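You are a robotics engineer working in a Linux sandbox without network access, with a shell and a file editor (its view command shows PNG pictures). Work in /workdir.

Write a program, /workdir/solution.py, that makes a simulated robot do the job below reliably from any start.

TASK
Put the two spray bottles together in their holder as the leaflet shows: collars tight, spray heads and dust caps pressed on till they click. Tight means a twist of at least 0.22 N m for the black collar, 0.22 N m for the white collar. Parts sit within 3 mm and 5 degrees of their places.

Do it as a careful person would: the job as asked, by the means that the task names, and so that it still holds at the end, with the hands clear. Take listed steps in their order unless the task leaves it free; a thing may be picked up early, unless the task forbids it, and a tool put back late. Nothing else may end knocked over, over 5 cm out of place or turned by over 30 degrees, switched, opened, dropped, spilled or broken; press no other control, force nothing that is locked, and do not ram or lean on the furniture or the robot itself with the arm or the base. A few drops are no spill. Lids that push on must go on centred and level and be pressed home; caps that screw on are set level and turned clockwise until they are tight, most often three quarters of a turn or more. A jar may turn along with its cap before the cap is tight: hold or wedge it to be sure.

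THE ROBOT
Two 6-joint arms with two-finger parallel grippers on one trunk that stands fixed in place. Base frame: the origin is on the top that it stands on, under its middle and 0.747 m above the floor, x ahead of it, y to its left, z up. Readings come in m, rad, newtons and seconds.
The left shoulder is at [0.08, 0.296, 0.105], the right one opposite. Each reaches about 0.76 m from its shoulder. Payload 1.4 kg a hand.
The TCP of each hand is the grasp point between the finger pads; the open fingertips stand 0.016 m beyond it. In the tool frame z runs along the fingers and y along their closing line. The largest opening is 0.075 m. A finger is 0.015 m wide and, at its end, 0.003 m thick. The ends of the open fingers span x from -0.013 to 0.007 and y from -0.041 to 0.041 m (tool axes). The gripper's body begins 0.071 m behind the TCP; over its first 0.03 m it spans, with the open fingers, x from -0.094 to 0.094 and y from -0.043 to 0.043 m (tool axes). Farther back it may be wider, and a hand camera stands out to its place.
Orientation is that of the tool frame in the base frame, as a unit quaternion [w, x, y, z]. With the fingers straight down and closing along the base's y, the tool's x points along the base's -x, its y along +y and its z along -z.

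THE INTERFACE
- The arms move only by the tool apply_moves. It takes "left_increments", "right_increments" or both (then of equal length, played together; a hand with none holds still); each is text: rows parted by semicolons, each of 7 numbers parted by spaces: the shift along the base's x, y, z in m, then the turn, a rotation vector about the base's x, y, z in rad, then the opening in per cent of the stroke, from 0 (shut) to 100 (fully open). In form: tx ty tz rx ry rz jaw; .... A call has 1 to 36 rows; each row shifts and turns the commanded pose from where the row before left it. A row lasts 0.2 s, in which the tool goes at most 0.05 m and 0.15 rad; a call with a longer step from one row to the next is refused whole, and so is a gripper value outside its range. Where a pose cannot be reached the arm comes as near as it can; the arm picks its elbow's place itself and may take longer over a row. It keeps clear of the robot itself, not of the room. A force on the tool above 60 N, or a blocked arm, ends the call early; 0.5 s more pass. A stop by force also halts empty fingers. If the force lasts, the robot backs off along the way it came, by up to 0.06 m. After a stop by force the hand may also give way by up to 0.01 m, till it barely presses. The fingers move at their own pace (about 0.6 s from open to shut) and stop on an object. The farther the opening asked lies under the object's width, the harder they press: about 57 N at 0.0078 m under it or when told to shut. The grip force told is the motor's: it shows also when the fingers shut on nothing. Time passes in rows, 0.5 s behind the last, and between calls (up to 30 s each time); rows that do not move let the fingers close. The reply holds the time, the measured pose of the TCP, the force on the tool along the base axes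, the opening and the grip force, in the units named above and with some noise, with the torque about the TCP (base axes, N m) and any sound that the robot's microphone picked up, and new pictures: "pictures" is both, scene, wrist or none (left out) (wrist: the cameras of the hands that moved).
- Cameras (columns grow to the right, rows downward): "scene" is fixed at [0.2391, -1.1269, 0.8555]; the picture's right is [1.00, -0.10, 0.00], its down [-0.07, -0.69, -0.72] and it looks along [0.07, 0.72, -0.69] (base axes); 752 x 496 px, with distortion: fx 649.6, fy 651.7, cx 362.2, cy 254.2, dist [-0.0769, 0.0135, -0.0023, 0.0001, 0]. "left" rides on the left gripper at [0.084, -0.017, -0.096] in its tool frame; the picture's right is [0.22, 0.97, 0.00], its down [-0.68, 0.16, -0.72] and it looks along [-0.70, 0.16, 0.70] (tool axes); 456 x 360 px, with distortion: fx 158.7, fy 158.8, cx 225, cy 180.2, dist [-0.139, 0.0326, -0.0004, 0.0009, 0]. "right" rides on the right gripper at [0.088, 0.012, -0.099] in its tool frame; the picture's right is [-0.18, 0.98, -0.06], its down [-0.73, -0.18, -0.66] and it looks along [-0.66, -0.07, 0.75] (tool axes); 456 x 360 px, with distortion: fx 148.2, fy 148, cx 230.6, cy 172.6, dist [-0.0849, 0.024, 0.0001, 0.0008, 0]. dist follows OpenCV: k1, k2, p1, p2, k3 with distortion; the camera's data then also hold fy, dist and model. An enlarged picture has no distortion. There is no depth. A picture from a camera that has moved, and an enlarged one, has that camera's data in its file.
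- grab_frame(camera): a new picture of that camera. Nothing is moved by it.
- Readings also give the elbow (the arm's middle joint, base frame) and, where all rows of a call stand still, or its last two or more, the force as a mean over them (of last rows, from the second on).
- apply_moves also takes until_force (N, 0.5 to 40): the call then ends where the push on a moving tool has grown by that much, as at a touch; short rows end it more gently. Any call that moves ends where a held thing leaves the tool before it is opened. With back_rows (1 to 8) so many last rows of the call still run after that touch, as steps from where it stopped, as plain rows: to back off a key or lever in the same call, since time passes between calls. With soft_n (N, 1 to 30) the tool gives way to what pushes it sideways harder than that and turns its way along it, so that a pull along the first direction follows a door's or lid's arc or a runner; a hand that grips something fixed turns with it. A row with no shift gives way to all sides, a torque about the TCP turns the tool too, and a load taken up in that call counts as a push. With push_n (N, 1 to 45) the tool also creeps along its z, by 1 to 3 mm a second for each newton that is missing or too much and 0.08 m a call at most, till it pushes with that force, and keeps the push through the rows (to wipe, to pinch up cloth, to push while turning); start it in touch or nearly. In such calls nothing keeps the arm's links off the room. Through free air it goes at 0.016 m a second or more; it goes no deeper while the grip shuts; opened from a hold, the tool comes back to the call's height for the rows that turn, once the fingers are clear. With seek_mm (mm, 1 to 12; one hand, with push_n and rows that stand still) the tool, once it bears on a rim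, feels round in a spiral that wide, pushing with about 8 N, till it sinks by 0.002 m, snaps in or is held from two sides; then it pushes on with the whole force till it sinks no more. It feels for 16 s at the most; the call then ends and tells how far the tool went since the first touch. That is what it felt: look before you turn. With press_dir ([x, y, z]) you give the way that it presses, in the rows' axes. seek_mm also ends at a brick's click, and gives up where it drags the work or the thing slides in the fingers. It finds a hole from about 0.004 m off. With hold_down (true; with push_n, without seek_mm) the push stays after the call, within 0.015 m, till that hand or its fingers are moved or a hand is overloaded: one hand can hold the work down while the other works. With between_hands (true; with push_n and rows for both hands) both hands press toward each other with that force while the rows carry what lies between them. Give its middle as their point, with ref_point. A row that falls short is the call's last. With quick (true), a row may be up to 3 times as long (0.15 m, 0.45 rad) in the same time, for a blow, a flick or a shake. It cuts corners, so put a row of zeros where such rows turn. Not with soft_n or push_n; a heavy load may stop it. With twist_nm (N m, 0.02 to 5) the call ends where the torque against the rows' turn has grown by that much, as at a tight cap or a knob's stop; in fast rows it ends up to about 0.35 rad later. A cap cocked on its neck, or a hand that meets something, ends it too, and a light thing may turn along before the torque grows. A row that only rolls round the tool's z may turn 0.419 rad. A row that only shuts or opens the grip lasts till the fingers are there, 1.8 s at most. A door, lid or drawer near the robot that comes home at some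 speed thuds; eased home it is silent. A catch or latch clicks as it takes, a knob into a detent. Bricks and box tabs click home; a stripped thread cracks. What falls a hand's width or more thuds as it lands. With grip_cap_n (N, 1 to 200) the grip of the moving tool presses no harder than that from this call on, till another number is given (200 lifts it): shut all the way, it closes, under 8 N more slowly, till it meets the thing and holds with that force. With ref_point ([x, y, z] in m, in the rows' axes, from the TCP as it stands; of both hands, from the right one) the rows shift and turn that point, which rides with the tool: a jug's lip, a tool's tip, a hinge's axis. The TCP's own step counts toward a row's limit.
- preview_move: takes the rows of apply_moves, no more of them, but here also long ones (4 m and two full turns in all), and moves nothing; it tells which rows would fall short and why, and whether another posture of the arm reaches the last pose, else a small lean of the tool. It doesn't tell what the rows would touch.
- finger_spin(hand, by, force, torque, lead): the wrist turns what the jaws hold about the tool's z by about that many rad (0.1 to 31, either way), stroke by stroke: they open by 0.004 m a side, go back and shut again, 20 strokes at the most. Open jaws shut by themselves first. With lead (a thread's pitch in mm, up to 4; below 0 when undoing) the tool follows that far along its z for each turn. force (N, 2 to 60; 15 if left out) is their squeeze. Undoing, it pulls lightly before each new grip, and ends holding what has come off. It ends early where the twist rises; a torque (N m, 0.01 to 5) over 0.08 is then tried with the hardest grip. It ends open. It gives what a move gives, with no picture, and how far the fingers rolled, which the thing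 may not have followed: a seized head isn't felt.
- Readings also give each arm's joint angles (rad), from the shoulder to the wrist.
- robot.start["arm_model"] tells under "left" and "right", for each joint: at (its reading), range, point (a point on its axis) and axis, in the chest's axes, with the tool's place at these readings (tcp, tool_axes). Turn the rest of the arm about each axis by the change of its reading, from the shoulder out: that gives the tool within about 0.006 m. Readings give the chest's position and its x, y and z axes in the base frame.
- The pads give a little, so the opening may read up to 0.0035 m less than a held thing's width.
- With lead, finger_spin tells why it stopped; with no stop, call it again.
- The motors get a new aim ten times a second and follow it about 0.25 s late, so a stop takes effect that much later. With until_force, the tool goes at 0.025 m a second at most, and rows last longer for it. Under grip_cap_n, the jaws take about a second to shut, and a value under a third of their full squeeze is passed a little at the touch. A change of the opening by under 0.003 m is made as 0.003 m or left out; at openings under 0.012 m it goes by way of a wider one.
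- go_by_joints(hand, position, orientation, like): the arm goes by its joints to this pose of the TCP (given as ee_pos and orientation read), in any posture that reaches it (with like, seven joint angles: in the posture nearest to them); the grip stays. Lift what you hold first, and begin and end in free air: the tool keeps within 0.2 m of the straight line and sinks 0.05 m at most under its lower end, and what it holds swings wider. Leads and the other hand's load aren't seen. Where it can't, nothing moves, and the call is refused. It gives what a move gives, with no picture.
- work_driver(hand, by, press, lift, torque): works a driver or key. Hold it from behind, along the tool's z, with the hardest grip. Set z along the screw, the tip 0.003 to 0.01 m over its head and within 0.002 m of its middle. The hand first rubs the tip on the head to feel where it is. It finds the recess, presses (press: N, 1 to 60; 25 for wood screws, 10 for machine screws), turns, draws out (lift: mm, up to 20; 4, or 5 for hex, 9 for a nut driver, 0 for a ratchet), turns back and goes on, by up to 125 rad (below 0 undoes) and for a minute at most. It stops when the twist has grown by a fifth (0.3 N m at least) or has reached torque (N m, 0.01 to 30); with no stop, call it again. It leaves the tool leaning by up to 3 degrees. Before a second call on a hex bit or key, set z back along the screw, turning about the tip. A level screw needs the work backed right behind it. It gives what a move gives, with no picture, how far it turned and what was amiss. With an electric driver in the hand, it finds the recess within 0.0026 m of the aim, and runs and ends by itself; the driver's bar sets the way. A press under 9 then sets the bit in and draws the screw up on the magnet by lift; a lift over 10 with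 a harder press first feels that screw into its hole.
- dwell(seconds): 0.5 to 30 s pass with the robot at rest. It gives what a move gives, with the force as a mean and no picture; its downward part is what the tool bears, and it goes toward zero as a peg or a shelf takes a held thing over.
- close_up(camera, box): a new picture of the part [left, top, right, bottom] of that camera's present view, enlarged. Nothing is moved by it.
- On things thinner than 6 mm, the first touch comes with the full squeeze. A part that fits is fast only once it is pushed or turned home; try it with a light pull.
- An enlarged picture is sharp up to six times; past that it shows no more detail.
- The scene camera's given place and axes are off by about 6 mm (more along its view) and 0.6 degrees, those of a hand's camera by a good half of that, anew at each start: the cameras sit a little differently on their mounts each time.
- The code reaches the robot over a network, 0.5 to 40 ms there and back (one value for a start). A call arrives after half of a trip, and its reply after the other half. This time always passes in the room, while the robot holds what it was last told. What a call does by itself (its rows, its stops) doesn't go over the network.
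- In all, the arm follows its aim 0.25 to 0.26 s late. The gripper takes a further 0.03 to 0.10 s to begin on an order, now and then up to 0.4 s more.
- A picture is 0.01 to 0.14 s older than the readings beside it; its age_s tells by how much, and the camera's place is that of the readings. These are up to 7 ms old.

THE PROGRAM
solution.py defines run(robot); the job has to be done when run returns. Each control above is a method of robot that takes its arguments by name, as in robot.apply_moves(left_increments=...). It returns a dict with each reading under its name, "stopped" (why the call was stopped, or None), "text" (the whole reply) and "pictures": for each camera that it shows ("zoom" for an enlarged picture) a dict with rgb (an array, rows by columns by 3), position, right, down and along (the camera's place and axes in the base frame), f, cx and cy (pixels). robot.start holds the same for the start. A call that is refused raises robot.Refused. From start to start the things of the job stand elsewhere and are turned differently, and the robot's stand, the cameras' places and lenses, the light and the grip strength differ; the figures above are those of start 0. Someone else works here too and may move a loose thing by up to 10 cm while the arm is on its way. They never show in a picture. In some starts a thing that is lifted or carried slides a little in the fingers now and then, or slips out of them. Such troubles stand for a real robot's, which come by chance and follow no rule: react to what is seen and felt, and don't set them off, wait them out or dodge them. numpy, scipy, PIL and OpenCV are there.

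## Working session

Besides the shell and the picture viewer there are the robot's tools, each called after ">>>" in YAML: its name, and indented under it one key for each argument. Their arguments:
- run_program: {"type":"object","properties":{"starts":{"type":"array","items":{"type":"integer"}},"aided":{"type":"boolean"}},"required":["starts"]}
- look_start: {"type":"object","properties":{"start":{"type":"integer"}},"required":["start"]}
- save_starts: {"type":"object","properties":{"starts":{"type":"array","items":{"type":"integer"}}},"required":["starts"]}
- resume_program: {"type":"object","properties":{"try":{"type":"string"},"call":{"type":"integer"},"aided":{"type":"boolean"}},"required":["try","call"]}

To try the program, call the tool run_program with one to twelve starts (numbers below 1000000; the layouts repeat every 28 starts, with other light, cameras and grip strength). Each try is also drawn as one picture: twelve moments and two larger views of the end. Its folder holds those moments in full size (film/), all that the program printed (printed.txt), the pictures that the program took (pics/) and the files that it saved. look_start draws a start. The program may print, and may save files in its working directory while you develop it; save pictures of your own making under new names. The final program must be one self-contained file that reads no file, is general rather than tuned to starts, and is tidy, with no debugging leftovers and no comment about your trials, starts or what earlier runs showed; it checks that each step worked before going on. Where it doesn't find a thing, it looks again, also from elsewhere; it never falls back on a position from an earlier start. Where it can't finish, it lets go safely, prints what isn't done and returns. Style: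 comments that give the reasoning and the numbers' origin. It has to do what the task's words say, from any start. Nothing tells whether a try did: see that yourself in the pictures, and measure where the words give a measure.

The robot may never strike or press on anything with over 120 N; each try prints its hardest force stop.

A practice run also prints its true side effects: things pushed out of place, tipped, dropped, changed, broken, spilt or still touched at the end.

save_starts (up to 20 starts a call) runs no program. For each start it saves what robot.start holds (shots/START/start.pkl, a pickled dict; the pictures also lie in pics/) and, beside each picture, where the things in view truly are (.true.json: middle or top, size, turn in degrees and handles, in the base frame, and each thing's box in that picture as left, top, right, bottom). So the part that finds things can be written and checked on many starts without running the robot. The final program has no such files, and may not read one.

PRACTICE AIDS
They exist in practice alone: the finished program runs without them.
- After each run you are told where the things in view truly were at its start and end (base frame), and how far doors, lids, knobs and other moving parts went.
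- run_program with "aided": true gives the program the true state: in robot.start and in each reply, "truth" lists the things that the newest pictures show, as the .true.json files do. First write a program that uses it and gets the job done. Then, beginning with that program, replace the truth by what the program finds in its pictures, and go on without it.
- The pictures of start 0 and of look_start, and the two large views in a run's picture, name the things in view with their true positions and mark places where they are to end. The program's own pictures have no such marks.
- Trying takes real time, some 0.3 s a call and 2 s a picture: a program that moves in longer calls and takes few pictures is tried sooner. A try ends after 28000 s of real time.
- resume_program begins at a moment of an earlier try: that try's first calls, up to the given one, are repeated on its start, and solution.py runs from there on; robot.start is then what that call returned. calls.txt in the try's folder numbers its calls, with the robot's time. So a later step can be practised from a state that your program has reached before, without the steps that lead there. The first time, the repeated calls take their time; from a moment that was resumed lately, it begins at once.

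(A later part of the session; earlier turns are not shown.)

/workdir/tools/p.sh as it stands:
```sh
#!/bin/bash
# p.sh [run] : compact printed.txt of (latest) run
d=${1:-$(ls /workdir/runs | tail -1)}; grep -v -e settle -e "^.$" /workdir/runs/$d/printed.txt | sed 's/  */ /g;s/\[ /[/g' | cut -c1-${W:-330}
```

```bash
cd /workdir && cat src/86_seating.py src/90_assembly.py
```

```text
# ---------------------------------------------------------------------------------------------
# Putting parts onto their seats, and pressing heads and caps home.
# ---------------------------------------------------------------------------------------------

# How far above the bottle's bottom each part's origin ends, and the collar's where its thread begins.
RISES = {"pump": 0.0903, "collar": 0.087, "head": 0.1078, "cap": 0.094}
LEAD = 0.003 / (2 * math.pi)    # of the thread, per rad
THREAD = 15.0                   # rad from its beginning to tight
# A part that is held up by less than this has gone in: about half way to the rim on which it would stand otherwise.
GONE_IN = {"bottle": 0.004, "pump": 0.004, "collar": 0.0018, "head": 0.008, "cap": 0.0032}
# Where to try, in steps of the parts' play: along the camera's view, in which it errs most, and across.
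PECKS = 0.0011 * np.array([(0, 0), (-1, 0), (1, 0), (2, 0), (0, 1), (0, -1), (-2, 0), (0, 0), (3, 0), (-3, 0),
                           (-1.4, 1), (1.4, -1), (-1.4, -1), (1.4, 1)])
PRESSING_POINT = np.array([0.004, 0, 0.015])    # where the shut fingertips bear, in the tool frame
HARDEST_PRESS = 54                              # N; a fifth is lost in the joints, and push fits take up to 38


class Seating(Handling):
    def rise(self, kit, kind):
        return (RISES[kind] - (kind == "collar") * kit.turned * LEAD) * self.scale

    def seat(self, kit, kind):
        return upright(kit.socket if kind == "bottle" else kit["bottle"].pose[:3, 3] + UP * self.rise(kit, kind))

    def is_seated(self, kit, kind):
        """Look whether a part is on its seat. It counts as gone only if close views from both sides do not show it."""
        part = kit[kind]
        part.pose = self.seat(kit, kind)
        for side in (None, self.holder.pose[:3, 1], -self.holder.pose[:3, 1]):
            if side is not None and not self.come_close(part, side) or self.measure(part, 0.005, 0.002):
                return True
        self.lose(part)
        return False

    def take_aim(self, kit):
        """Measure the held part and what it goes onto from one posture, so that the arm's errors cancel."""
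        part, bottle, pump = self.held, kit["bottle"], kit["pump"]
        seen = {part: self.measure_held()}
        if part is not bottle:
            seen[bottle] = self.measure(bottle, 0.005)
        # By the third try both have been looked at from elsewhere, and it is this view that is poor.
        if not all(seen.values()) and self.tries[part] < 3:
            raise Trouble(f"the {min(seen, key=seen.get).name} is not seen where it should be")
        point = self.seat(kit, part.kind)[:3, 3]
        if part.kind == "collar" and pump.pose is not None and self.measure(pump, 0.004):
            point[:2] += 0.6 * (pump.pose[:2, 3] - point[:2])    # its flange may stand out over the neck
        return point

    def pinpoint(self, kit):
        """How far what the held head or cap goes over stands off the bottle's axis; it has play, and the bottle may lean."""
        arm, for_head = self.worker, self.held.kind == "head"
        shape, place = self.shapes["stem" if for_head else "collar"], self.seat(kit, "pump" if for_head else "collar")
        picture = arm.look(surround(shape, place, 0.008))
        if picture is None:
            return np.zeros(3)
        to_camera, blockers = inverse(picture.eye), self.blockers(picture, kit["bottle"])
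        fit = best_fit(Fit([(picture, shape, blockers)], lambda x: [to_camera @ shifted(place, x)], [0.001] * 3, (picture.eye @ T - place)[:3, 3])
                       for _, T in likely_places(picture, shape, [to_camera @ place], blockers, 0.004))
        trace("pinpoint", fit, fit and fit.x * 1e3)
        return fit.x * [1, 1, 0] if fit and fit.score > 0.25 and fit.share > 0.3 else np.zeros(3)

    def has_caught(self, kit, lift):
        """Raise the held part from where it has landed, and see whether the bottle comes along."""
        bottle = kit["bottle"]
        self.worker.settle(shifted(self.landing, UP * lift), 0.002)
        _, fits = self.sighting(bottle, [bottle.pose, shifted(bottle.pose, UP * lift)], 0.006, 0.002)
        fit = best_fit(filter(None, fits))
        if fit and fit.pose[2, 3] - bottle.pose[2, 3] < 0.4 * lift:
            self.landing = None
        trace("caught", self.landing is not None)
        return self.landing is not None

    def push_head(self, kit):
        """A head fits too closely to drop over the stem, so it is pushed. Returns whether the stem has taken it."""
        arm, point = self.worker, carry(self.grip, self.held.shape.middle)
        arm.grip(0, grip_cap_n=50)
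        arm.press(point, HARDEST_PRESS)
        self.landing = arm.tool
        if not arm.clicked:
            self.measure_held()
            if not self.has_caught(kit, HOLDS["head"].lift):
                return False
            arm.descend(self.landing, HOLDS["head"].lift)
        return True

    def insert(self, kit):
        """Take the held part down onto its seat. Where it lands on a rim, it is lifted and tried a little aside."""
        arm, part = self.worker, self.held
        height = lift = HOLDS[part.kind].lift
        place = self.bring([self.seat(kit, part.kind)], lift, part.kind == "collar")
        place[:3, 3], arm.clicked = self.take_aim(kit), False
        if part.kind == "pump":    # once its tube is in, the neck is seen from much nearer
            height = 0.026 + arm.descend(shifted(place, UP * 0.026) @ inverse(self.grip), lift - 0.026)
            place[:3, 3] = self.take_aim(kit)
        along = unit((place[:3, 3] - (arm.tool @ arm.calibration.mount)[:3, 3]) * [1, 1, 0])
        for number, aside in enumerate(PECKS @ [along, np.cross(UP, along)]):
            if part.kind in ("head", "cap"):
                place[:3, 3] = self.seat(kit, part.kind)[:3, 3] + self.pinpoint(kit)
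            far = 3 if height > 0.05 else 1    # the end of a pump's tube swings wider
            left = arm.descend(shifted(place, far * aside) @ inverse(self.grip), height)
            self.landing = arm.tool if part.kind in ("collar", "head") and left < 0.009 else None
            if part.kind != "pump" or left > 0.01:    # too little shows of a pump in its bottle
                self.measure_held()
            trace("LEFT", part.name, left * 1e3, (self.held_pose - place)[:3, 3] * 1e3, aside * 1e3, arm.clicked)
            left = self.held_pose[2, 3] - place[2, 3]
            if arm.clicked or left < GONE_IN[part.kind] * (1 + number / 20):
                self.landing = arm.tool
                if part.kind != "head" or arm.clicked or self.push_head(kit):
                    return place
            height = left + 0.004
            arm.pursue(shifted(arm.tool, UP * (place[2, 3] + height - self.held_pose[2, 3])))
        raise Trouble(f"the {part.name} does not go in")

    def pressing_pose(self, part, top):
        """The arm, and its tool pose, that can best push down on the top of a part with the shut fingertips."""
        tilts = np.arange(5, 70, 5) * DEG
        turns = (SPINS[:, None, :3, :3] @ about(1, -tilts) @ FINGERS_DOWN).reshape(-1, 3, 3)
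        tools = pose(turns, top) @ upright(-PRESSING_POINT)
        choices = []
        for arm in self.room.arms:
            q, loaded = arm.calibration.joints(tools), arm.bearing_down(tools, HARDEST_PRESS, PRESSING_POINT)
            # The less of the push the soft wrist has to bear, the truer it is.
            cost = self.awkwardness(arm, part, tools, 0, 0.02, 0.5) + 3 * norm(loaded - q) + (arm is not self.worker)
            cost = np.where(arm.slack(loaded) > 0, cost, np.inf)
            choices.append((cost.min(), arm, tools[cost.argmin()]))
        cost, arm, T = min(choices, key=lambda choice: choice[0])
        trace("pressing", cost, arm.side, arm.calibration.joints(T), T[:3, 2])
        if not np.isfinite(cost):
            raise Trouble(f"neither arm can press on the {part.name}")
        return arm, T

    def press_with_tips(self, kit, part):
        arm, T = self.pressing_pose(part, carry(self.seat(kit, part.kind), UP * part.shape.top))
        self.employ(arm)
        arm.asked_opening, arm.clicked = 0.0, False
        arm.travel(arm.calibration.joints(shifted(T, UP * 0.02)))
        before = self.seat(kit, part.kind)
        self.measure(kit["bottle"], 0.005)
        # A cap that has withstood two presses is probably cocked, so further ones go round its top.
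        aside = 0.004 * heading(2.1 * self.presses[part]) * (part.kind == "cap" and self.presses[part] > 2)
        T = shifted(T, (self.seat(kit, part.kind) - before)[:3, 3] + aside)
        # Feel for it first: a push into thin air would be a lunge. What it covers stands 6 mm lower.
        height = arm.descend(shifted(T, -UP * 0.004), 0.016)
        trace("touch", height * 1e3 - 4)
        felt = height > 0.0015 and arm.press(PRESSING_POINT, HARDEST_PRESS)
        arm.pursue(shifted(T, UP * 0.02))
        if not (felt or arm.clicked or self.is_seated(kit, part.kind)):
            raise Trouble(f"the {part.name} has not stayed on")

    def press_home(self, kit, part):
        """Press on a head or cap that sits on its seat but has not clicked."""
        self.presses[part] += 1
        if part.kind == "cap" or self.presses[part] % 2:
            self.press_with_tips(kit, part)
        else:    # the fingertips may have cocked the head, and would slide off it; the pads set it straight
            self.seize_in_place(part, shifted(self.seat(kit, "head"), UP * 0.005))
            if not self.push_head(kit):
                self.insert(kit)
            self.release()
        if not self.worker.clicked:
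            raise Trouble(f"the {part.name} has not clicked")


# ---------------------------------------------------------------------------------------------
# The job: the leaflet's steps in their order, each for both bottles, and each checked.
# ---------------------------------------------------------------------------------------------

STEPS = ("bottle", "pump", "collar", "head", "cap")
MOST_TRIES = 6    # for one part


class Assembly(Screwing):
    def __init__(self, robot):
        super().__init__(robot)
        self.done, self.tries, self.presses = set(), Counter(), Counter()

    def fit(self, kit, kind):
        part = kit[kind]
        if self.held not in (part, None):
            self.free_hand()
        if kind == "collar":
            self.start_thread(kit)
            return self.tighten(kit)
        self.worker.clicked = False
        if not kit.lies_under(part.pose):    # one that was left on its seat may only lack the press
            if part is not self.held:
                self.fetch(part, self.seat(kit, kind))
            place = self.insert(kit)
            self.release()
            part.pose = place
        if not is_small(part):
            return self.is_seated(kit, kind)
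        if not self.worker.clicked:
            self.press_home(kit, part)
        return True

    def back_out(self):
        """After trouble, take the held part clear of its seat. Returns whether it is still in the hand and free."""
        arm, part = self.worker, self.held
        kit, part.pose = self.kit_of(part), None
        arm.grip(0)
        if not kit.lies_under(self.held_pose):
            return arm.opening > 0.003
        # Over a socket, fingers that have lost their part may have shut on what stands there.
        if not self.grips_it():
            return False
        if is_small(part) and self.landing is not None:    # it might take the bottle along
            arm.pursue(self.landing)
            return False
        short = self.seat(kit, part.kind)[2, 3] + HOLDS[part.kind].lift - self.held_pose[2, 3]
        arm.pursue(shifted(arm.tool, UP * max(short, 0)))
        return True

    def free_hand(self):
        """Leave the worker empty and raised. What it still holds is set down, not dropped."""
        arm, part = self.worker, self.held
        with suppress(Trouble):
            if part and self.back_out():
                self.set_down(self.free_places(part, 30, 0.3))
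        if self.held:
            kit, part.pose, self.held = self.kit_of(part), self.held_pose, None
            arm.relax()
            arm.grip(self.width + 0.008)
            if kit.lies_under(part.pose):
                part.pose = self.seat(kit, part.kind)
            else:
                self.lose(part)
        arm.rise(0.14)

    def review(self):
        """See whether the bottles, and the pumps that nothing covers yet, are still in their places."""
        for kit in self.kits:
            bare = not kit.turned and not kit.lies_under(kit["collar"].pose)
            for part in [kit["bottle"]] + [kit["pump"]] * bare:
                if part in self.done and not (kit["bottle"] in self.done and self.is_seated(kit, part.kind)):
                    self.done.discard(part)
                    self.lose(part)

    def recover(self):
        """A part that is still well in the hand gets a second go. Otherwise take a fresh look at things."""
        if not (self.held and self.tries[self.held] < 2 and self.back_out() and self.grips_it() and self.measure_held()):
            self.free_hand()
            self.review()

    def next_step(self):
        """The first one that is not done. Those of a kit end at a part that has been given up."""
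        first = [(kit, kind) for kit in self.kits for kind in [kind for kind in STEPS if kit[kind] not in self.done][:1]]
        return min(((kit, kind) for kit, kind in first if self.tries[kit[kind]] < MOST_TRIES),
                   key=lambda step: STEPS.index(step[1]), default=None)

    def prepare(self):
        self.find_holder()
        self.calibrate_worker()
        self.park(self.helper)
        self.sight_fingers(self.helper)
        self.take_stock()

    def assemble(self):
        while step := self.next_step():
            kit, kind = step
            self.tries[kit[kind]] += 1
            trace_step(self, kit, kind)
            try:
                if self.fit(kit, kind):
                    self.done.add(kit[kind])
                    self.tries[kit[kind]] -= 1
                if not self.next_step():
                    self.review()
            except (Trouble, self.robot.Refused) as trouble:
                print(f"{kit[kind].name}: {trouble}")
                trace("TROUBLE", tru(kit[kind].name))
                with suppress(Trouble):
                    self.recover()


def run(robot):
    job = Assembly(robot)
    try:
        job.prepare()
        job.assemble()
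    except (Trouble, robot.Refused) as trouble:
        print(f"Cannot go on: {trouble}")
    with suppress(Trouble):
        job.free_hand()
        job.worker.rise(0.22)
    undone = [name for names in KITS for name in names if name not in {part.name for part in job.done}]
    print("Not done: " + ", ".join(undone) if undone else "Both spray bottles are together.")
```

```bash
cd /workdir && cat src/60_hand.py src/70_planner.py
```

```text
# ---------------------------------------------------------------------------------------------
# The working hand: moves given in the table frame, and its camera.
# ---------------------------------------------------------------------------------------------

STROKE = 0.075
ROW_SECONDS = 0.2
MOST_ROWS = 36
STIFFNESS = np.array([80, 80, 80, 10, 10, 10])     # N m per rad, from the force read when a joint is off its aim
MOST_GIVE = 0.36                                   # rad; with a joint much farther off its aim the arm counts as blocked
MOST_BIAS = np.array([0.003] * 3 + [0.02] * 3)     # friction explains no more; beyond it something is in the way


class Trouble(Exception):
    """A step did not go as it should."""


def close_up(robot, camera, whole, points):
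    """An enlarged picture round points in the camera's frame, or None if they are out of view."""
    pixels = whole.project(points[points[:, 2] > 0.01])
    if not whole.holds(pixels).any():
        return None
    low, high = np.maximum(pixels.min(0), 0), np.minimum(pixels.max(0), whole.size - 1)
    half = whole.size / 2 * min(max(((high - low) / whole.size).max(), 1 / 6), 0.98)    # sharp up to six times
    middle = np.clip((low + high) / 2, half, whole.size - half)
    box = [int(round(v)) for v in (*(middle - half), *(middle + half))]
    return Picture(robot.close_up(camera=camera, box=box)["pictures"]["zoom"])


class Hand:
    def __init__(self, robot, side):
        self.robot, self.side = robot, side
        model = robot.start["arm_model"][side]
        self.links = Links(model)
        self.q, self.lag = self.links.from_readings(model["at"]), 0.0
        self.aim = self.links.tool(self.q)    # the commanded pose, in the readings' terms
        self.whole = Picture(robot.start["pictures"][side])
        self.calibration = Calibration(self.links, inverse(self.aim) @ self.whole.told)
        self.bias, self.clicked = np.zeros(6), False
        self.note(robot.start)
        self.asked_opening = min(self.opening, STROKE)

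    def note(self, reply):
        w, x, y, z = reply[self.side + "_orientation"]
        self.read = pose(Rotation.from_quat([x, y, z, w]).as_matrix(), reply[self.side + "_ee_pos"])
        self.angles = [float(angle) for angle in reply[self.side + "_joint angles"]]
        coarse, fine = self.links.from_readings(self.angles), self.links.joints(self.read)
        self.turn_to(fine if np.abs(fine - coarse).max() < 0.03 else coarse)
        self.opening = reply[self.side + "_width"]
        self.force = np.array(reply.get(self.side + "_mean force", reply[self.side + "_wrist_force"]))
        self.torque = np.array(reply[self.side + "_torque"]) @ self.read[:3, :3]    # in the tool's axes
        self.clicked |= bool(re.search(r"heard.*(snap|click)", reply.get("text", "")))
        return reply

    def turn_to(self, q):
        play = max(self.calibration.value["play"][0], 1e-4)
        self.lag, self.q = float(np.clip(self.lag - (q[0] - self.q[0]) / play, -1, 1)), q

    @property
    def tool(self):
        return self.calibration.tool(self.q, self.lag)

    @property
    def joints(self):
        return self.q + self.calibration.error(self.q, self.lag)

    def rows(self, steps):
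        jaw = 100 * self.asked_opening / STROKE
        return {self.side + "_increments": "; ".join(" ".join(f"{v:.6f}" for v in (*step, jaw)) for step in steps)}

    def play(self, steps, **options):
        """Run rows of steps, in as many calls as it takes; ends at the first call that is stopped."""
        for first in range(0, len(steps), MOST_ROWS):
            part = steps[first:first + MOST_ROWS]
            reply = self.note(self.robot.apply_moves(**self.rows(part), **options))
            for step in part:
                self.aim = nudged(self.aim, step)
            if reply["stopped"] or "out of reach" in reply["text"]:
                self.renew_aim()
                return {**reply, "stopped": reply["stopped"] or "a row fell short"}
        return reply

    def renew_aim(self):
        """Rows only shift the robot's aim, and a stop leaves that unknown. So name it outright: where the tool is."""
        self.aim, quaternion = self.read, np.roll(Rotation.from_matrix(self.read[:3, :3]).as_quat(), 1)
        trace("renew")
        with suppress(self.robot.Refused):
            self.note(self.robot.go_by_joints(hand=self.side, position=self.aim[:3, 3].tolist(),
                                              orientation=quaternion.tolist(), like=self.angles))

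    def steps_through(self, true_joints):
        aims = np.concatenate([[self.aim], self.links.tool(self.calibration.reading(true_joints))])
        steps = []
        for step in between(aims[:-1], aims[1:]):
            pieces = math.ceil(max(norm(step[:3]) / 0.048, norm(step[3:]) / 0.145, 1e-6))
            steps += [step / pieces] * pieces
        return steps

    def follow(self, true_joints):
        if not np.isfinite(true_joints).all():
            raise Trouble("a pose is out of reach")
        reply = self.play(self.steps_through(true_joints) + [np.zeros(6)])
        if reply["stopped"]:
            raise Trouble(f"the arm was stopped on its way ({reply['stopped']})")

    def joints_for(self, T):
        q = self.calibration.joints(T)
        if not self.links.slack(self.calibration.reading(q)) > -0.01:
            raise Trouble("a pose is out of reach")
        return q

    def step_to(self, T):
        """The step from the present aim to the one that brings the tool to T."""
        return between(self.aim, self.links.tool(self.calibration.reading(self.joints_for(T))))

    def glide(self, step, speed=0.08, **options):
        count = math.ceil(max(norm(step[:3]) / (speed * ROW_SECONDS), norm(step[3:]) / 0.1, 1))
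        return self.play([step / count] * count + [np.zeros(6)], **options)

    def line(self, T, speed=0.08, **options):
        return self.glide(self.step_to(T), speed, **options)

    def pursue(self, T, speed=0.05, upward=0.7):
        """Go to T and learn by how much friction and load keep the tool off its aim; returns that miss.

        upward: the share of the miss in height that is learnt; none, where something may be in the way.
        """
        reply = self.line(nudged(T, self.bias), speed)
        if reply["stopped"]:
            raise Trouble(f"the arm was stopped ({reply['stopped']})")
        miss = between(self.tool, T)
        self.bias = np.clip(self.bias + miss * [0.7, 0.7, upward, 0.4, 0.4, 0.4], -MOST_BIAS, MOST_BIAS)
        return miss

    def settle(self, T, within=0.5 * MM, speed=0.05):
        self.bias = np.zeros(6)
        for _ in range(6):
            if norm(self.pursue(T, speed)[:3]) < within:
                break

    def descend(self, T, height):
        """Take the tool straight down from that height to T. Returns how far above T it was held up."""
        past = []
        self.settle(shifted(T, UP * height))
        while height > -0.006:
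            height -= np.clip(height / 5, 0.0015, 0.01)
            miss = self.pursue(shifted(T, UP * height), upward=0)
            left = height - miss[2]
            past.append((height, left))
            trace("lower", height * 1e3, miss * 1e3, self.force)
            # The force reading is too coarse for parts this light; being held up shows in the way made.
            earlier = [was for asked, was in past if asked - height > 0.004]
            if left < 0.0006 or earlier and earlier[-1] - left < 0.001:
                break
        return left

    def relax(self):
        """Take the aim back to where the tool is, so that it does not spring when it lets go."""
        self.glide(between(self.aim, self.read))

    def leverage(self, q, point):
        """For true joint angles: how a point fixed to the tool moves with each joint, a row per joint."""
        tools = self.links.tool(q[..., None, :] + np.vstack([np.zeros(6), 1e-5 * np.eye(6)]))
        places = carry(tools, point)
        return (places[..., 1:, :] - places[..., :1, :]) / 1e-5

    def bearing_down(self, T, force, point):
        """The joint angles to aim for, so that the tool at T pushes straight down through that point of its own.

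        Aiming the tool itself lower would not do: the soft wrist would turn that into a sideways shove.
        """
        q = self.calibration.joints(T)
        return q - force * self.leverage(q, point)[..., 2] / STIFFNESS

    def press(self, point, most):
        """Push down from where the tool is, 3 N harder each time, until something clicks. False if the tool slides off."""
        T, rest, borne = self.tool, self.joints_for(self.tool), False
        give = self.bearing_down(T, 1, point) - rest
        with suppress(Trouble):    # a stop takes the push off by itself
            for force in np.arange(6, min(most, MOST_GIVE / np.abs(give).max()) + 1, 3):
                self.follow((rest + force * give)[None])
                trace("press", force, between(T, self.tool) * 1e3, self.force)
                borne = norm(carry(self.tool, point) - carry(T, point)) < 0.018    # 10 mm are the arm's own give
                if self.clicked or not borne:
                    break
            self.follow(rest + np.outer([0.75, 0.5, 0.25, 0.1], force * give))
        self.follow(rest[None])
        return borne

    def grip(self, opening, **options):
        self.asked_opening = float(np.clip(opening, 0, STROKE))
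        return self.play([np.zeros(6)] * 2, **options)


# ---------------------------------------------------------------------------------------------
# Keeping clear. The arm is a set of spheres (x, y, z, radius in mm), sized from pictures of it.
# ---------------------------------------------------------------------------------------------

FINGER_BALLS = np.array([(6, 1, 14.5, 1.5), (-5, 1, 14.5, 1.5), (5, 2, 3, 2.5), (-13, 2, 3, 2.5), (4, 4, -12, 4),
                         (-10, 4, -12, 4), (-25, 4, -12, 4), (1, 8, -29, 7), (-17, 8, -29, 7), (-35, 8, -29, 7),
                         (-2, 12, -45, 10), (-25, 12, -45, 10), (-48, 12, -45, 10), (-3, 20, -62, 14),
                         (-32, 20, -62, 14), (-62, 18, -62, 14), (-90, 18, -64, 13)]) * MM
FINGERTIPS = [side * len(FINGER_BALLS) + ball for side in (0, 1) for ball in range(4)]
BODY_BALLS = np.array([(x, y, -85, 17) for x in (-5, -45, -85) for y in (-33, 0, 33)] + [(-85, 0, -108, 18)]
                      + [(-44, 0, z, 33) for z in (-115, -150, -185)]) * MM
WRIST_BALLS = np.array([(55, 0, -74, 42), (40, 0, -35, 38), (0, 0, 0, 48)]) * MM
FOREARM_BALLS = np.array([(0, 0, 0, 55), (50, 0, 50, 48), (100, 0, 60, 38), (150, 0, 60, 38), (200, 0, 60, 38)]) * MM
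UPPER_ARM_BALLS = np.array([(0, 0, 130, 40), (0, 0, 170, 40), (0, 0, 210, 40)]) * MM
MAST_BALLS = np.array([(-140 * s, 0, 110 + 410 * s, 26) for s in np.linspace(0, 1, 16)]
                      + [(-140, 0, 560, 28), (-115, 0, 640, 75)]) * MM
GRIPPER_BODY = hull(box_corners((-0.1, 0.012), (-0.075, 0.075), (-0.2, -0.045)))
GRIPPER_SHADE = hull(box_corners((-0.1, 0.018), (-0.065, 0.065), (-0.2, 0.02)))    # with the open fingers and a border
CEILING = 0.68       # a shelf hangs over the table a little above the mast's head
ELBOW_BACK = -1.25   # rad; how far the shoulder may lean back, for work right at the arm's foot


class Room:
    """What the arms must keep clear of."""

    def __init__(self):
        mast = Turned(1, [(0, 0, 0), (50, 0, 0), (50, 100, 0), (0, 100, 0)], [(50, 0, 45), (40, 45, 100)], 9)
        self.things, self.arms = [Thing("mast", mast, np.eye(4))], []
        self.unseen = 0.3    # things not yet found may stand this high; the leaflet is the tallest
        self.inside, self.walls = np.zeros((0, 2)), None

    def widen(self, centres, radius=0.0):
        """Take discs as lying inside the room. Walls are straight, so none cuts their convex hull."""
        rims = np.reshape(centres, (-1, 1, 3)) + np.reshape(radius, (-1, 1, 1)) * heading(np.arange(12) * math.pi / 6)
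        outline = ConvexHull(np.vstack([self.inside, rims.reshape(-1, 3)[:, :2]]))
        self.inside, self.walls = outline.points[outline.vertices], outline.equations

    def placed(self, but=()):
        return [thing for thing in self.things if thing.pose is not None and thing not in but]

    def gaps(self, points, ignore=()):
        """Distance of points (a list of them) from the things and arms, counted up to 0.15 m."""
        gap = np.full(len(points), 0.15)
        groups = [(centres, radii + 0.012)    # the robot keeps its arms apart by a margin of its own
                  for arm in self.arms if arm not in ignore for centres, radii in zip(*arm.balls(arm.joints, arm.opening)[1:])]
        for centres, radii in groups + [(MAST_BALLS[:, :3], MAST_BALLS[:, 3])]:
            middle = centres.mean(0)
            near = np.flatnonzero(cdist(points, [middle])[:, 0] < gap + (norm(centres - middle) + radii).max())
            gap[near] = np.minimum(gap[near], (cdist(points[near], centres) - radii).min(1))
        for thing in self.placed(ignore):
            size = norm(thing.shape.corners - thing.shape.middle).max()
            near = np.flatnonzero(cdist(points, [thing.middle])[:, 0] < gap + size)
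            gap[near] = np.minimum(gap[near], thing.shape.distance(carry(inverse(thing.pose), points[near])))
        return gap

    def locate(self, picture, eye, own=None):
        """Note in a picture where it was taken from, and what the arms hide in it."""
        balls = MAST_BALLS
        for arm in self.arms:
            _, centres, radii = arm.balls(arm.joints, arm.opening)
            skip = 2 * (arm is own)
            balls = np.vstack([balls, np.column_stack([np.vstack(centres[skip:]), np.concatenate(radii[skip:])])])
        balls = np.column_stack([carry(inverse(eye), balls[:, :3]), balls[:, 3]])
        picture.eye, picture.balls = eye, balls[norm(balls[:, :3]) > 1.3 * balls[:, 3]]    # the mast's head may be the eye
        return picture

    def in_sight(self, thing, point, eyes):
        """From which of the camera poses nothing else stands before this point of the thing."""
        return ~hidden(eyes[:, :3, 3], point, [moved_hull(h, other.pose) for other in self.placed([thing]) for h in other.shape.hulls])

    def blockers(self, picture, but=(), grow=-0.5 * MM):
        to_camera = inverse(picture.eye)
        return [moved_hull(h, to_camera @ thing.pose, grow) for thing in self.placed(but) for h in thing.shape.hulls]


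class Arm(Hand):
    """A hand that knows the room round it."""

    def __init__(self, robot, side, room):
        super().__init__(robot, side)
        self.room, self.random, self.table_warmths = room, np.random.default_rng(0), []
        foot = Thing(side + " foot", Blocks(1, [(80, 206, 0, 22, 0), (72, 72, 22, 145, 0)], [], 50), upright(self.links.foot))
        _, centres, radii = self.balls(self.joints, self.opening)
        room.widen(np.vstack(centres), np.concatenate(radii))
        room.widen(carry(foot.pose, foot.shape.corners))
        room.things.append(foot)
        room.arms.append(self)

    def masks(self):
        return [moved_hull(h, inverse(self.calibration.mount), 0.5 * MM) for h in Fingers(self.opening).hulls + [GRIPPER_BODY]]

    def framed(self, picture):
        calibration = self.calibration
        # The camera's axes are told to a digit more than the tool's quaternion.
        fine = self.links.joints(pose((picture.told @ inverse(calibration.told_mount))[:3, :3], self.read[:3, 3]))
        if np.abs(fine - self.q).max() < 0.02:
            self.q = fine
        picture.masks = self.masks()
        if self.table_warmths:
            picture.table_warmth = np.median(self.table_warmths)
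        return self.room.locate(picture, self.tool @ calibration.mount, self)

    def glance(self):
        return self.framed(Picture(self.robot.grab_frame(camera=self.side)["pictures"][self.side]))

    def look(self, points):
        """A close-up of points in the table frame, or None if they are out of view."""
        picture = close_up(self.robot, self.side, self.whole, carry(inverse(self.tool @ self.calibration.mount), points))
        return picture and self.framed(picture)

    def tool_balls(self, opening, load):
        fingers = FINGER_BALLS + [0, opening / 2, 0, 0]
        mount = self.calibration.mount
        camera = mount[:3, 3] - 0.013 * mount[:3, 2]
        stalk = [(*(camera + share * (np.array([-0.02, 0, -0.125]) - camera)), 0.01) for share in (0.3, 0.6)]
        return np.vstack([fingers, fingers * [1, -1, 1, 1], BODY_BALLS, [(*camera, 0.02)], stalk, *load])

    def balls(self, q, opening, load=()):
        """For true joint angles: the links' frames, and centres and radii of the spheres, the hand's first."""
        F = [self.calibration.stand @ frame for frame in self.links.frames(q)]
        groups = [(F[5], self.tool_balls(opening, load)), (F[3], WRIST_BALLS), (F[2], FOREARM_BALLS), (F[1], UPPER_ARM_BALLS)]
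        return F, [carry(frame, balls[:, :3]) for frame, balls in groups], [balls[:, 3] for _, balls in groups]

    def ball_gaps(self, q, opening, load=(), ignore=()):
        """For true joint angles: the gap of each sphere."""
        F, centres, radii = self.balls(q, opening, load)
        points, room = np.concatenate(centres, -2), self.room
        gap = room.gaps(points.reshape(-1, 3), [self, *ignore]).reshape(points.shape[:-1])
        gap = np.minimum(gap, points[..., 2] - room.unseen * (norm(points[..., :2] - self.links.foot[:2]) > 0.13))
        gap = np.minimum(gap, CEILING - points[..., 2])
        # The room's known outline is no wall itself, so the usual margin is not kept from it.
        gap = np.minimum(gap, 0.03 - (points[..., :2] @ room.walls[:, :2].T + room.walls[:, 2]).max(-1)) - np.concatenate(radii)
        # The hand against its own shoulder, upper arm and the near half of the forearm. These places
        # are known far better than the room's, so the gaps count threefold.
        own = gap[..., :len(radii[0])]
        for frame, a, b, radius in [(F[1], [0, -0.015, 0], [0, 0.015, 0], 0.046), (F[1], [0, 0, 0.04], [0, 0, UPPER_ARM], 0.04),
                                    (F[2], [0.05, 0, 0.06], [0.18, 0, 0.06], 0.035)]:
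            own[:] = np.minimum(own, 3 * (rod_distance(centres[0], carry(frame, [a]), carry(frame, [b])) - radius - radii[0]))
        return gap

    def slack(self, q):
        """The room that the joints have left at true angles q (rad). A nearly straight elbow leaves none for corrections."""
        posture = np.minimum(q[..., 1] - ELBOW_BACK, 0.4 * (q[..., 2] - 0.44))
        return np.minimum(self.links.slack(self.calibration.reading(q)), np.nan_to_num(posture))

    def route(self, start, goal, opening, load, margin):
        """Waypoints (true joint angles) between which the joints may move evenly, or None."""
        ends, random = np.array([start, goal]), self.random
        end_gaps = self.ball_gaps(ends, opening, load)

        def advance(a, b):
            """How far the arm gets from a towards b, and whether that is all the way."""
            way = np.linspace(a, b, 3 + int(np.abs(b - a).max() / 0.03))
            # Next to either end a sphere may be as close as it is there; the demand grows on the way.
            away = np.abs(way[1:, None] - ends).max(-1)
            needed = np.minimum((end_gaps - MM + 1.2 * margin * away[..., None]).min(1), margin)
            clear = (self.ball_gaps(way[1:], opening, load) > needed).all(-1)
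            return (b, True) if clear.all() else (way[int(0.8 * clear.argmin())], False)

        def search():
            """Grow a tree of ways from each end until they meet."""
            trees = [[[start]], [[goal]]]
            for number in range(400):
                spread = random.uniform(0.1, min(0.3 + 0.01 * number, 1))
                target = (start + random.beta(0.6, 0.6) * (goal - start)
                          + spread * (random.normal(size=6) * [0.7, 0.7, 0.7, 0.7, 0.4, 0.7] - [0, 0.5, 0.3, 0, 0, 0]))
                if self.slack(target) < 0.02:
                    continue
                for tree in trees[::1 if number % 2 else -1]:
                    nearest = min(tree, key=lambda way: norm(way[-1] - target))
                    target, met = advance(nearest[-1], target)
                    tree.append(nearest + [target])
                if met:
                    return trees[0][-1] + trees[1][-1][-2::-1]
            return None

        if advance(start, goal)[1]:
            return [start, goal]
        ways = [way for way in (search(), search(), search()) if way]
        if not ways:
            return None
        way = min(ways, key=lambda way: norm(np.diff(way, axis=0)).sum())
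        for _ in range(25):
            i, j = np.sort(random.choice(len(way) - 1, 2, replace=False))
            a, b = (way[k] + random.uniform() * (way[k + 1] - way[k]) for k in (i, j))
            if advance(a, b)[1]:
                way = way[:i + 1] + [a, b] + way[j + 1:]
        return way

    def timed(self, waypoints, speed):
        """Joint angles row by row: speed (m/s) at the tool at most, eased at both ends."""
        fine = np.vstack([np.linspace(a, b, 40) for a, b in zip(waypoints, waypoints[1:])])
        tools = self.links.tool(fine)
        steps = between(tools[:-1], tools[1:])
        rows = np.max([norm(steps[:, :3]) / (speed * ROW_SECONDS), norm(steps[:, 3:]) / 0.14,
                       np.abs(np.diff(fine, axis=0)).max(1) / 0.16], 0)
        clock = np.concatenate([[0], np.cumsum(rows + 1e-9)])
        pace = np.array([0.3, 0.7] + [1.0] * max(math.ceil(clock[-1] - 2), 0) + [0.7, 0.3])
        return np.column_stack([np.interp(np.cumsum(pace) / pace.sum() * clock[-1], clock, joint) for joint in fine.T])

    def sweep(self, waypoints, speed):
        if (np.abs(between(self.aim, self.read)) > 2 * MOST_BIAS).any():    # in free air the tool should be at its aim
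            self.renew_aim()
        self.follow(self.timed(waypoints, speed))

    def try_travel(self, goals, load=(), speed=0.2):
        """Go to the first of a few goals (true joint angles) to which there is a clear way; False if none."""
        for margin in (0.025, 0.012):
            for goal in goals[:3]:
                way = self.route(self.joints, goal, max(self.opening, self.asked_opening), load, margin)
                if way:
                    trace("margin", margin) if margin < 0.02 else None
                    self.sweep(way, speed)
                    return True
        return False

    def travel(self, goal, load=(), speed=0.2):
        if not (self.slack(goal) > 0 and self.try_travel([goal], load, speed)):
            raise Trouble(f"there is no clear way for the {self.side} arm")

    def rise(self, height):
        """Take the TCP straight up, which needs no map. The tool tips outward as far as the wrist demands."""
        T, tips = self.tool, np.linspace(0, 1.2, 61)
        tipped = rot(np.outer(tips, heading(self.joints[0] - math.pi / 2))) @ T[:3, :3]

        def way_up(aside):
            way = []
            for step in [aside / 2 + UP * 0.002] + [aside + UP * up for up in np.arange(0.005, max(height - T[2, 3], 0) + 0.03, 0.02)]:
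                q = self.calibration.joints(pose(tipped, T[:3, 3] + step))
                way += list(q[(self.slack(q) > 0.02) & (tips >= step[2])][:1])
            return way

        def clearance(way, ignore=()):
            _, centres, radii = self.balls(np.array(way), self.opening)
            gaps = self.room.gaps(centres[0].reshape(-1, 3), [self, *ignore]).reshape(len(way), -1) - radii[0]
            return gaps.min(1)

        # The leaflet overhangs, so a hand right beside it steps aside first.
        asides = [np.zeros(3)] + [far * heading(k * math.pi / 4) for far in (0.015, 0.03) for k in range(8)]
        ways = list(filter(None, map(way_up, asides)))
        if not ways:
            raise Trouble(f"the {self.side} hand cannot go up")
        if clearance(ways[0], [thing for thing in self.room.things if thing.kind != "leaflet"]).min() < 0.03:
            ways.sort(key=lambda way: np.exp(-clearance(way) / 0.005).mean())
        self.sweep([self.joints] + ways[0], 0.12)

    def viewpoints(self, target, near, far, margin=0.02):
        """True joint angles from which the camera sees the target beyond the fingertips, and its poses there."""
        bearing = math.atan2(*(target - self.links.foot)[1::-1])
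        # Any way that the hand can be turned, with the target anywhere in the picture.
        turns = self.links.tool(self.random.uniform([bearing - 1.4, 0, 0.8, 0.6, 0.6, -2], [bearing + 1.4, 0, 3.3, 0.6, 2.55, 2], (4000, 6)))
        away = self.random.uniform(near, far, len(turns))
        local = self.whole.rays(self.random.uniform(45, self.whole.size - 45, (len(turns), 2))) * away[:, None]
        tools = pose(turns[:, :3, :3], target) @ upright(-carry(self.calibration.mount, local))
        q, eyes = self.calibration.joints(tools), tools @ self.calibration.mount
        good = (eyes[:, 2, 3] - target[2] > 0.5 * away) & (local[:, 2] > 0.57 * away) & (self.slack(q) > 0.05)
        good &= (q[:, 1] > -0.7) & (np.abs(q[:, 4] - math.pi / 2) < 1)
        good = np.flatnonzero(good & ~hidden(local, np.zeros(3), [moved_hull(GRIPPER_SHADE, inverse(self.calibration.mount))]))[:600]
        good = good[self.ball_gaps(q[good], self.opening).min(-1) > margin]
        return q[good], eyes[good]
```

```bash
cd /workdir && cat tools/dev.py tools/ed.py tools/sum.py tools/seg.sh; grep -n "trace\|tru(" src/*.py | cut -c1-170
```

```text
# ---- development harness (not in the final program)
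import pickle, time, os
np.set_printoptions(precision=2,suppress=True,linewidth=220)
class _D: n=0; calls=0; truth={}; t0=time.time(); last=None; clock=0; save=True; log=[]
def _slim(self):
    d=dict(self.__dict__); d['fields']={}; d.pop('smooth',None); return d
def _fat(self,d):
    self.__dict__.update(d); self.smooth=cv2.GaussianBlur(self.rgb.astype(np.float32),(0,0),0.8)
Picture.__getstate__=_slim; Picture.__setstate__=_fat
def _fmt(a):
    return '%.3f'%a if isinstance(a,(float,np.floating)) else str(a)
def trace(label,*args):
    out=[]
    for a in args:
        if isinstance(a,Fit):
            _D.n+=1; out.append('[f%d s%.2f sh%.2f su%.1f]'%(_D.n,a.score,a.share,a.surprise))
            if not _D.save: continue
            ims={};n=0
            for o,T in zip(a.outlines,a.poses):
                im=ims.setdefault(id(o.picture),(255*(o.picture.rgb/255.)**.7).astype(np.uint8))
                sup=getattr(a,'support',np.zeros(99999))[n:n+len(o.points)]; n+=len(o.points)
                for (u,v),s in zip(o.pixels(T),sup): cv2.circle(im,(int(u*16),int(v*16)),10,(0,255,0) if s>.25 else (255,0,0),-1,cv2.LINE_AA,4)
            for k,im in enumerate(list(ims.values())[::-1][:2]): cv2.imwrite('f%03d%s_%s.jpg'%(_D.n,'ab'[k],label.replace(' ','_')),im[...,::-1],[1,92])
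        else: out.append(_fmt(a))
    print('#%d'%_D.calls,label,*out)
def trace_spots(p,spots,bl):
    im=p.rgb.copy();im[open_view(p,bl)<.99,1]//=2;_D.n+=1
    for s,z in spots:
        u,v=p.project(carry(inverse(p.eye),s));cv2.circle(im,(int(u),int(v)),7,(255,0,0),1)
    if _D.save: cv2.imwrite('f%03d_spots.jpg'%_D.n,im[...,::-1])
class Spy:
    def __init__(self,robot):
        self._r=robot; self.start=robot.start; self.Refused=robot.Refused; self._t(robot.start)
    def _t(self,r):
        for t in r.get('truth') or []:
            o=_D.truth.get(t['name'])
            if o and t['name'].split()[-1] in('leaflet','rack') and norm(np.subtract(o['centre'],t['centre']))>.0025: print('MOVED',t['name'],o['call'],_D.calls,np.subtract(t['centre'],o['centre'])[:2]*1e3)
            _D.truth[t['name']]=dict(t,call=_D.calls)
    def __getattr__(self,n):
        if n.startswith('_'): raise AttributeError(n)
        def f(**k):
            _D.calls+=1
            if _D.calls>_D.cap or time.time()-_D.t0>3900: raise TimeoutError('CAP')
            r=getattr(self._r,n)(**k); self._t(r); _D.last=r if 'right_torque' in r else _D.last
            if n not in('close_up','grab_frame'):
                odd=[l for l in r['text'].split('\n') if not l.startswith(('clock','left_','right_','chest','left joints','right joints','head pan'))]
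                if odd and n!='preview_move': print('#%d'%_D.calls,'   >>',n,' | '.join(odd)[:400])
            return r
        return f
    def __reduce__(self): return (int,())
def truth(name):
    w=name.split();return next((t for k,t in _D.truth.items() if k.split()[-1]==w[-1] and (len(w)==1 or k.split()[0]==w[0])),None)
def tru(name):
    t=truth(name)
    return t and 'TRUE %s z%s yaw %d tilt %d'%(t['centre'],t['foot_top_z'],t['yaw'],t['tilt'])
class _P(pickle.Pickler):
    def persistent_id(self,o):
        if isinstance(o,type) and globals().get(o.__name__) is o and o.__module__==Picture.__module__: return o.__name__
class _U(pickle.Unpickler):
    def persistent_load(self,n): return globals()[n]
def dump(o,name):
    with open(name,'wb') as f: _P(f).dump(o)
def undump(f): return _U(open(f,'rb') if isinstance(f,str) else f).load()
def checkpoint(job,label):
    dump(job,'ck_%s.pkl'%label); print('CHECKPOINT',label,_D.calls,'real %.0f'%(time.time()-_D.t0))
def trace_step(job,kit,kind):
    job.holder_pictures=[];job.tries[kit[kind]]-=1;checkpoint(job,'%s%d_%d'%(kind,job.kits.index(kit),_D.calls));job.tries[kit[kind]]+=1
def restore(robot):
    import base64,io,zlib
    job=undump(io.BytesIO(zlib.decompress(base64.b64decode(_CK)))); job.robot=job.worker.robot=job.helper.robot=robot; _D.calls=_CALL
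    return job
def guarded(f):
    def run(robot):
        import traceback
        try: f(Spy(robot))
        except TimeoutError: print('CAPPED')
        except Exception: print('CRASH',traceback.format_exc())
        import resource;print('real %.0f cpu %.0f MB %d'%(time.time()-_D.t0,time.process_time(),resource.getrusage(0).ru_maxrss/1e3));print(' '*2600)
    return run
_D.blobs=[];_D.cap=1800
def trace_blob(job,picture,spot,size,blockers):
    if _D.save: dump((picture,spot,size,blockers,job.scale,_D.truth),'blob%04d.pkl'%_D.calls)
Arm.table_warmths=[];Picture.table_warmth=np.inf
def sub(f,a,b):
    import glob
    f,=glob.glob('/workdir/src/%s*.py'%f) if not f.endswith('.py') else [f]
    s=open(f).read();assert s.count(a)==1,(f,a,s.count(a));open(f,'w').write(s.replace(a,b))
import sys,re,glob
# sum.py RUN... : one token per step, troubles in full
for pat in sys.argv[1:]:
  for d in sorted(glob.glob('/workdir/runs/%s*'%pat)) if '_' not in pat else ['/workdir/runs/'+pat]:
    o=[];last='';prev=0
    for l in open(d+'/printed.txt'):
        l=re.sub(' +',' ',l.rstrip());w=l.split()
        if not w or l[0]==" ": continue
        if w[0]=='CHECKPOINT': o.append(' '+w[1].replace('bottle','B').replace('pump','P').replace('collar','C').replace('head','H').replace('cap','K'))
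        elif w[0][0]!='#':
            m=re.search(r'turned with ([\d.]+)',l)
            o.append('[T%s]'%m.group(1) if m else ' <%s>'%re.sub(r'^\w+ \w+: |; the commanded.*|stopped in row \d+ |the ','',l)[:90])
        elif w[1]=='LEFT': o.append('.')
        elif w[1]=='scan': o.append('s')
        elif w[1]=='margin': o.append('m')
        elif w[1]=='caught': o.append('c' if w[2]=='True' else 'n')
        elif w[1]=='draw': o.append('D')
        elif w[1]=='plan': o.append('(%s%s%s)'%(w[4][0],w[8],'' if w[6]=='1' else '>'))
        elif w[1]=='>>' and 'heard' in l: last=re.search(r'heard: (\w+)',l).group(1);o.append('!'+last[:2])
        elif w[1]=='press' and last=='snap': o.append(w[2]);last=''
    print(d.split('/')[-1],''.join(o),'\n')
#!/bin/bash
# seg.sh run from to : log lines between call numbers, without lower/twist
W=${W:-170} /workdir/tools/p.sh $1 | awk -v a=$2 -v b=$3 '/^#/{n=substr($1,2)+0} n>=a&&n<=b' | grep -v -E "^#[0-9]+ (${X:-lower|twist}) "
src/60_hand.py:85:        trace("renew")
src/60_hand.py:149:            trace("lower", height * 1e3, miss * 1e3, self.force)
src/60_hand.py:181:                trace("press", force, between(T, self.tool) * 1e3, self.force)
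src/70_planner.py:212:                    trace("margin", margin) if margin < 0.02 else None
src/80_survey.py:31:        trace("leaflet", evidence, place[:2, 3], scale)
src/80_survey.py:51:        trace("holder", fit)
src/80_survey.py:122:        trace("fingers", fit, between(inverse(arm.calibration.mount), fit.poses[0]) * 1e3)
src/82_search.py:53:        trace("found", thing.name, thing.middle * 1e3, place[:3, 2], tru(thing.name))
src/82_search.py:88:        trace_blob(self, picture, spot, size, blockers)
src/82_search.py:94:            trace("is " + part.name, fit)
src/82_search.py:116:                trace("pump", fit)
src/82_search.py:131:        trace_spots(picture, spots, self.room.blockers(picture, grow=0.002))
src/82_search.py:163:            trace("scan", number, [thing.name for thing in self.missing])
src/84_grasping.py:158:                trace("plan " + part.name, arms[who].side, "goal", goal, "tilt %.0f" % (math.atan2(grasp.tool[0, 2], -grasp.tool[2, 2]) / DEG), "w"
src/85_handling.py:26:        trace("see " + part.name, *[x for fit in fits if fit for x in (fit, fit.x * 1e3)], fits[0] and fits[0].pose[:3, 3] * 1e3)
src/85_handling.py:63:        trace("lead", lead)
src/85_handling.py:110:        trace("held " + part.name, fit, fit.x * 1e3, "w", arm.opening * 1e3)
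src/85_handling.py:198:        trace("draw", len(left), start, end[:3, 3])
src/86_seating.py:59:        trace("pinpoint", fit, fit and fit.x * 1e3)
src/86_seating.py:70:        trace("caught", self.landing is not None)
src/86_seating.py:104:            trace("LEFT", part.name, left * 1e3, (self.held_pose - place)[:3, 3] * 1e3, aside * 1e3, arm.clicked)
src/86_seating.py:127:        trace("pressing", cost, arm.side, arm.calibration.joints(T), T[:3, 2])
src/86_seating.py:144:        trace("touch", height * 1e3 - 4)
src/88_screwing.py:32:        trace("thread", able.sum())
src/88_screwing.py:106:        trace("present", cost[order[[0, -1]]], best[0])
src/88_screwing.py:121:        trace("presented", fit, fit and between(guess, picture.eye @ fit.poses[0]) * 1e3)
src/88_screwing.py:145:            trace("twist", roll, twist, worker.torque @ self.grip[:3, 2], worker.force, worker.opening * 1e3)
src/90_assembly.py:99:            trace_step(self, kit, kind)
src/90_assembly.py:108:                trace("TROUBLE", tru(kit[kind].name))
```

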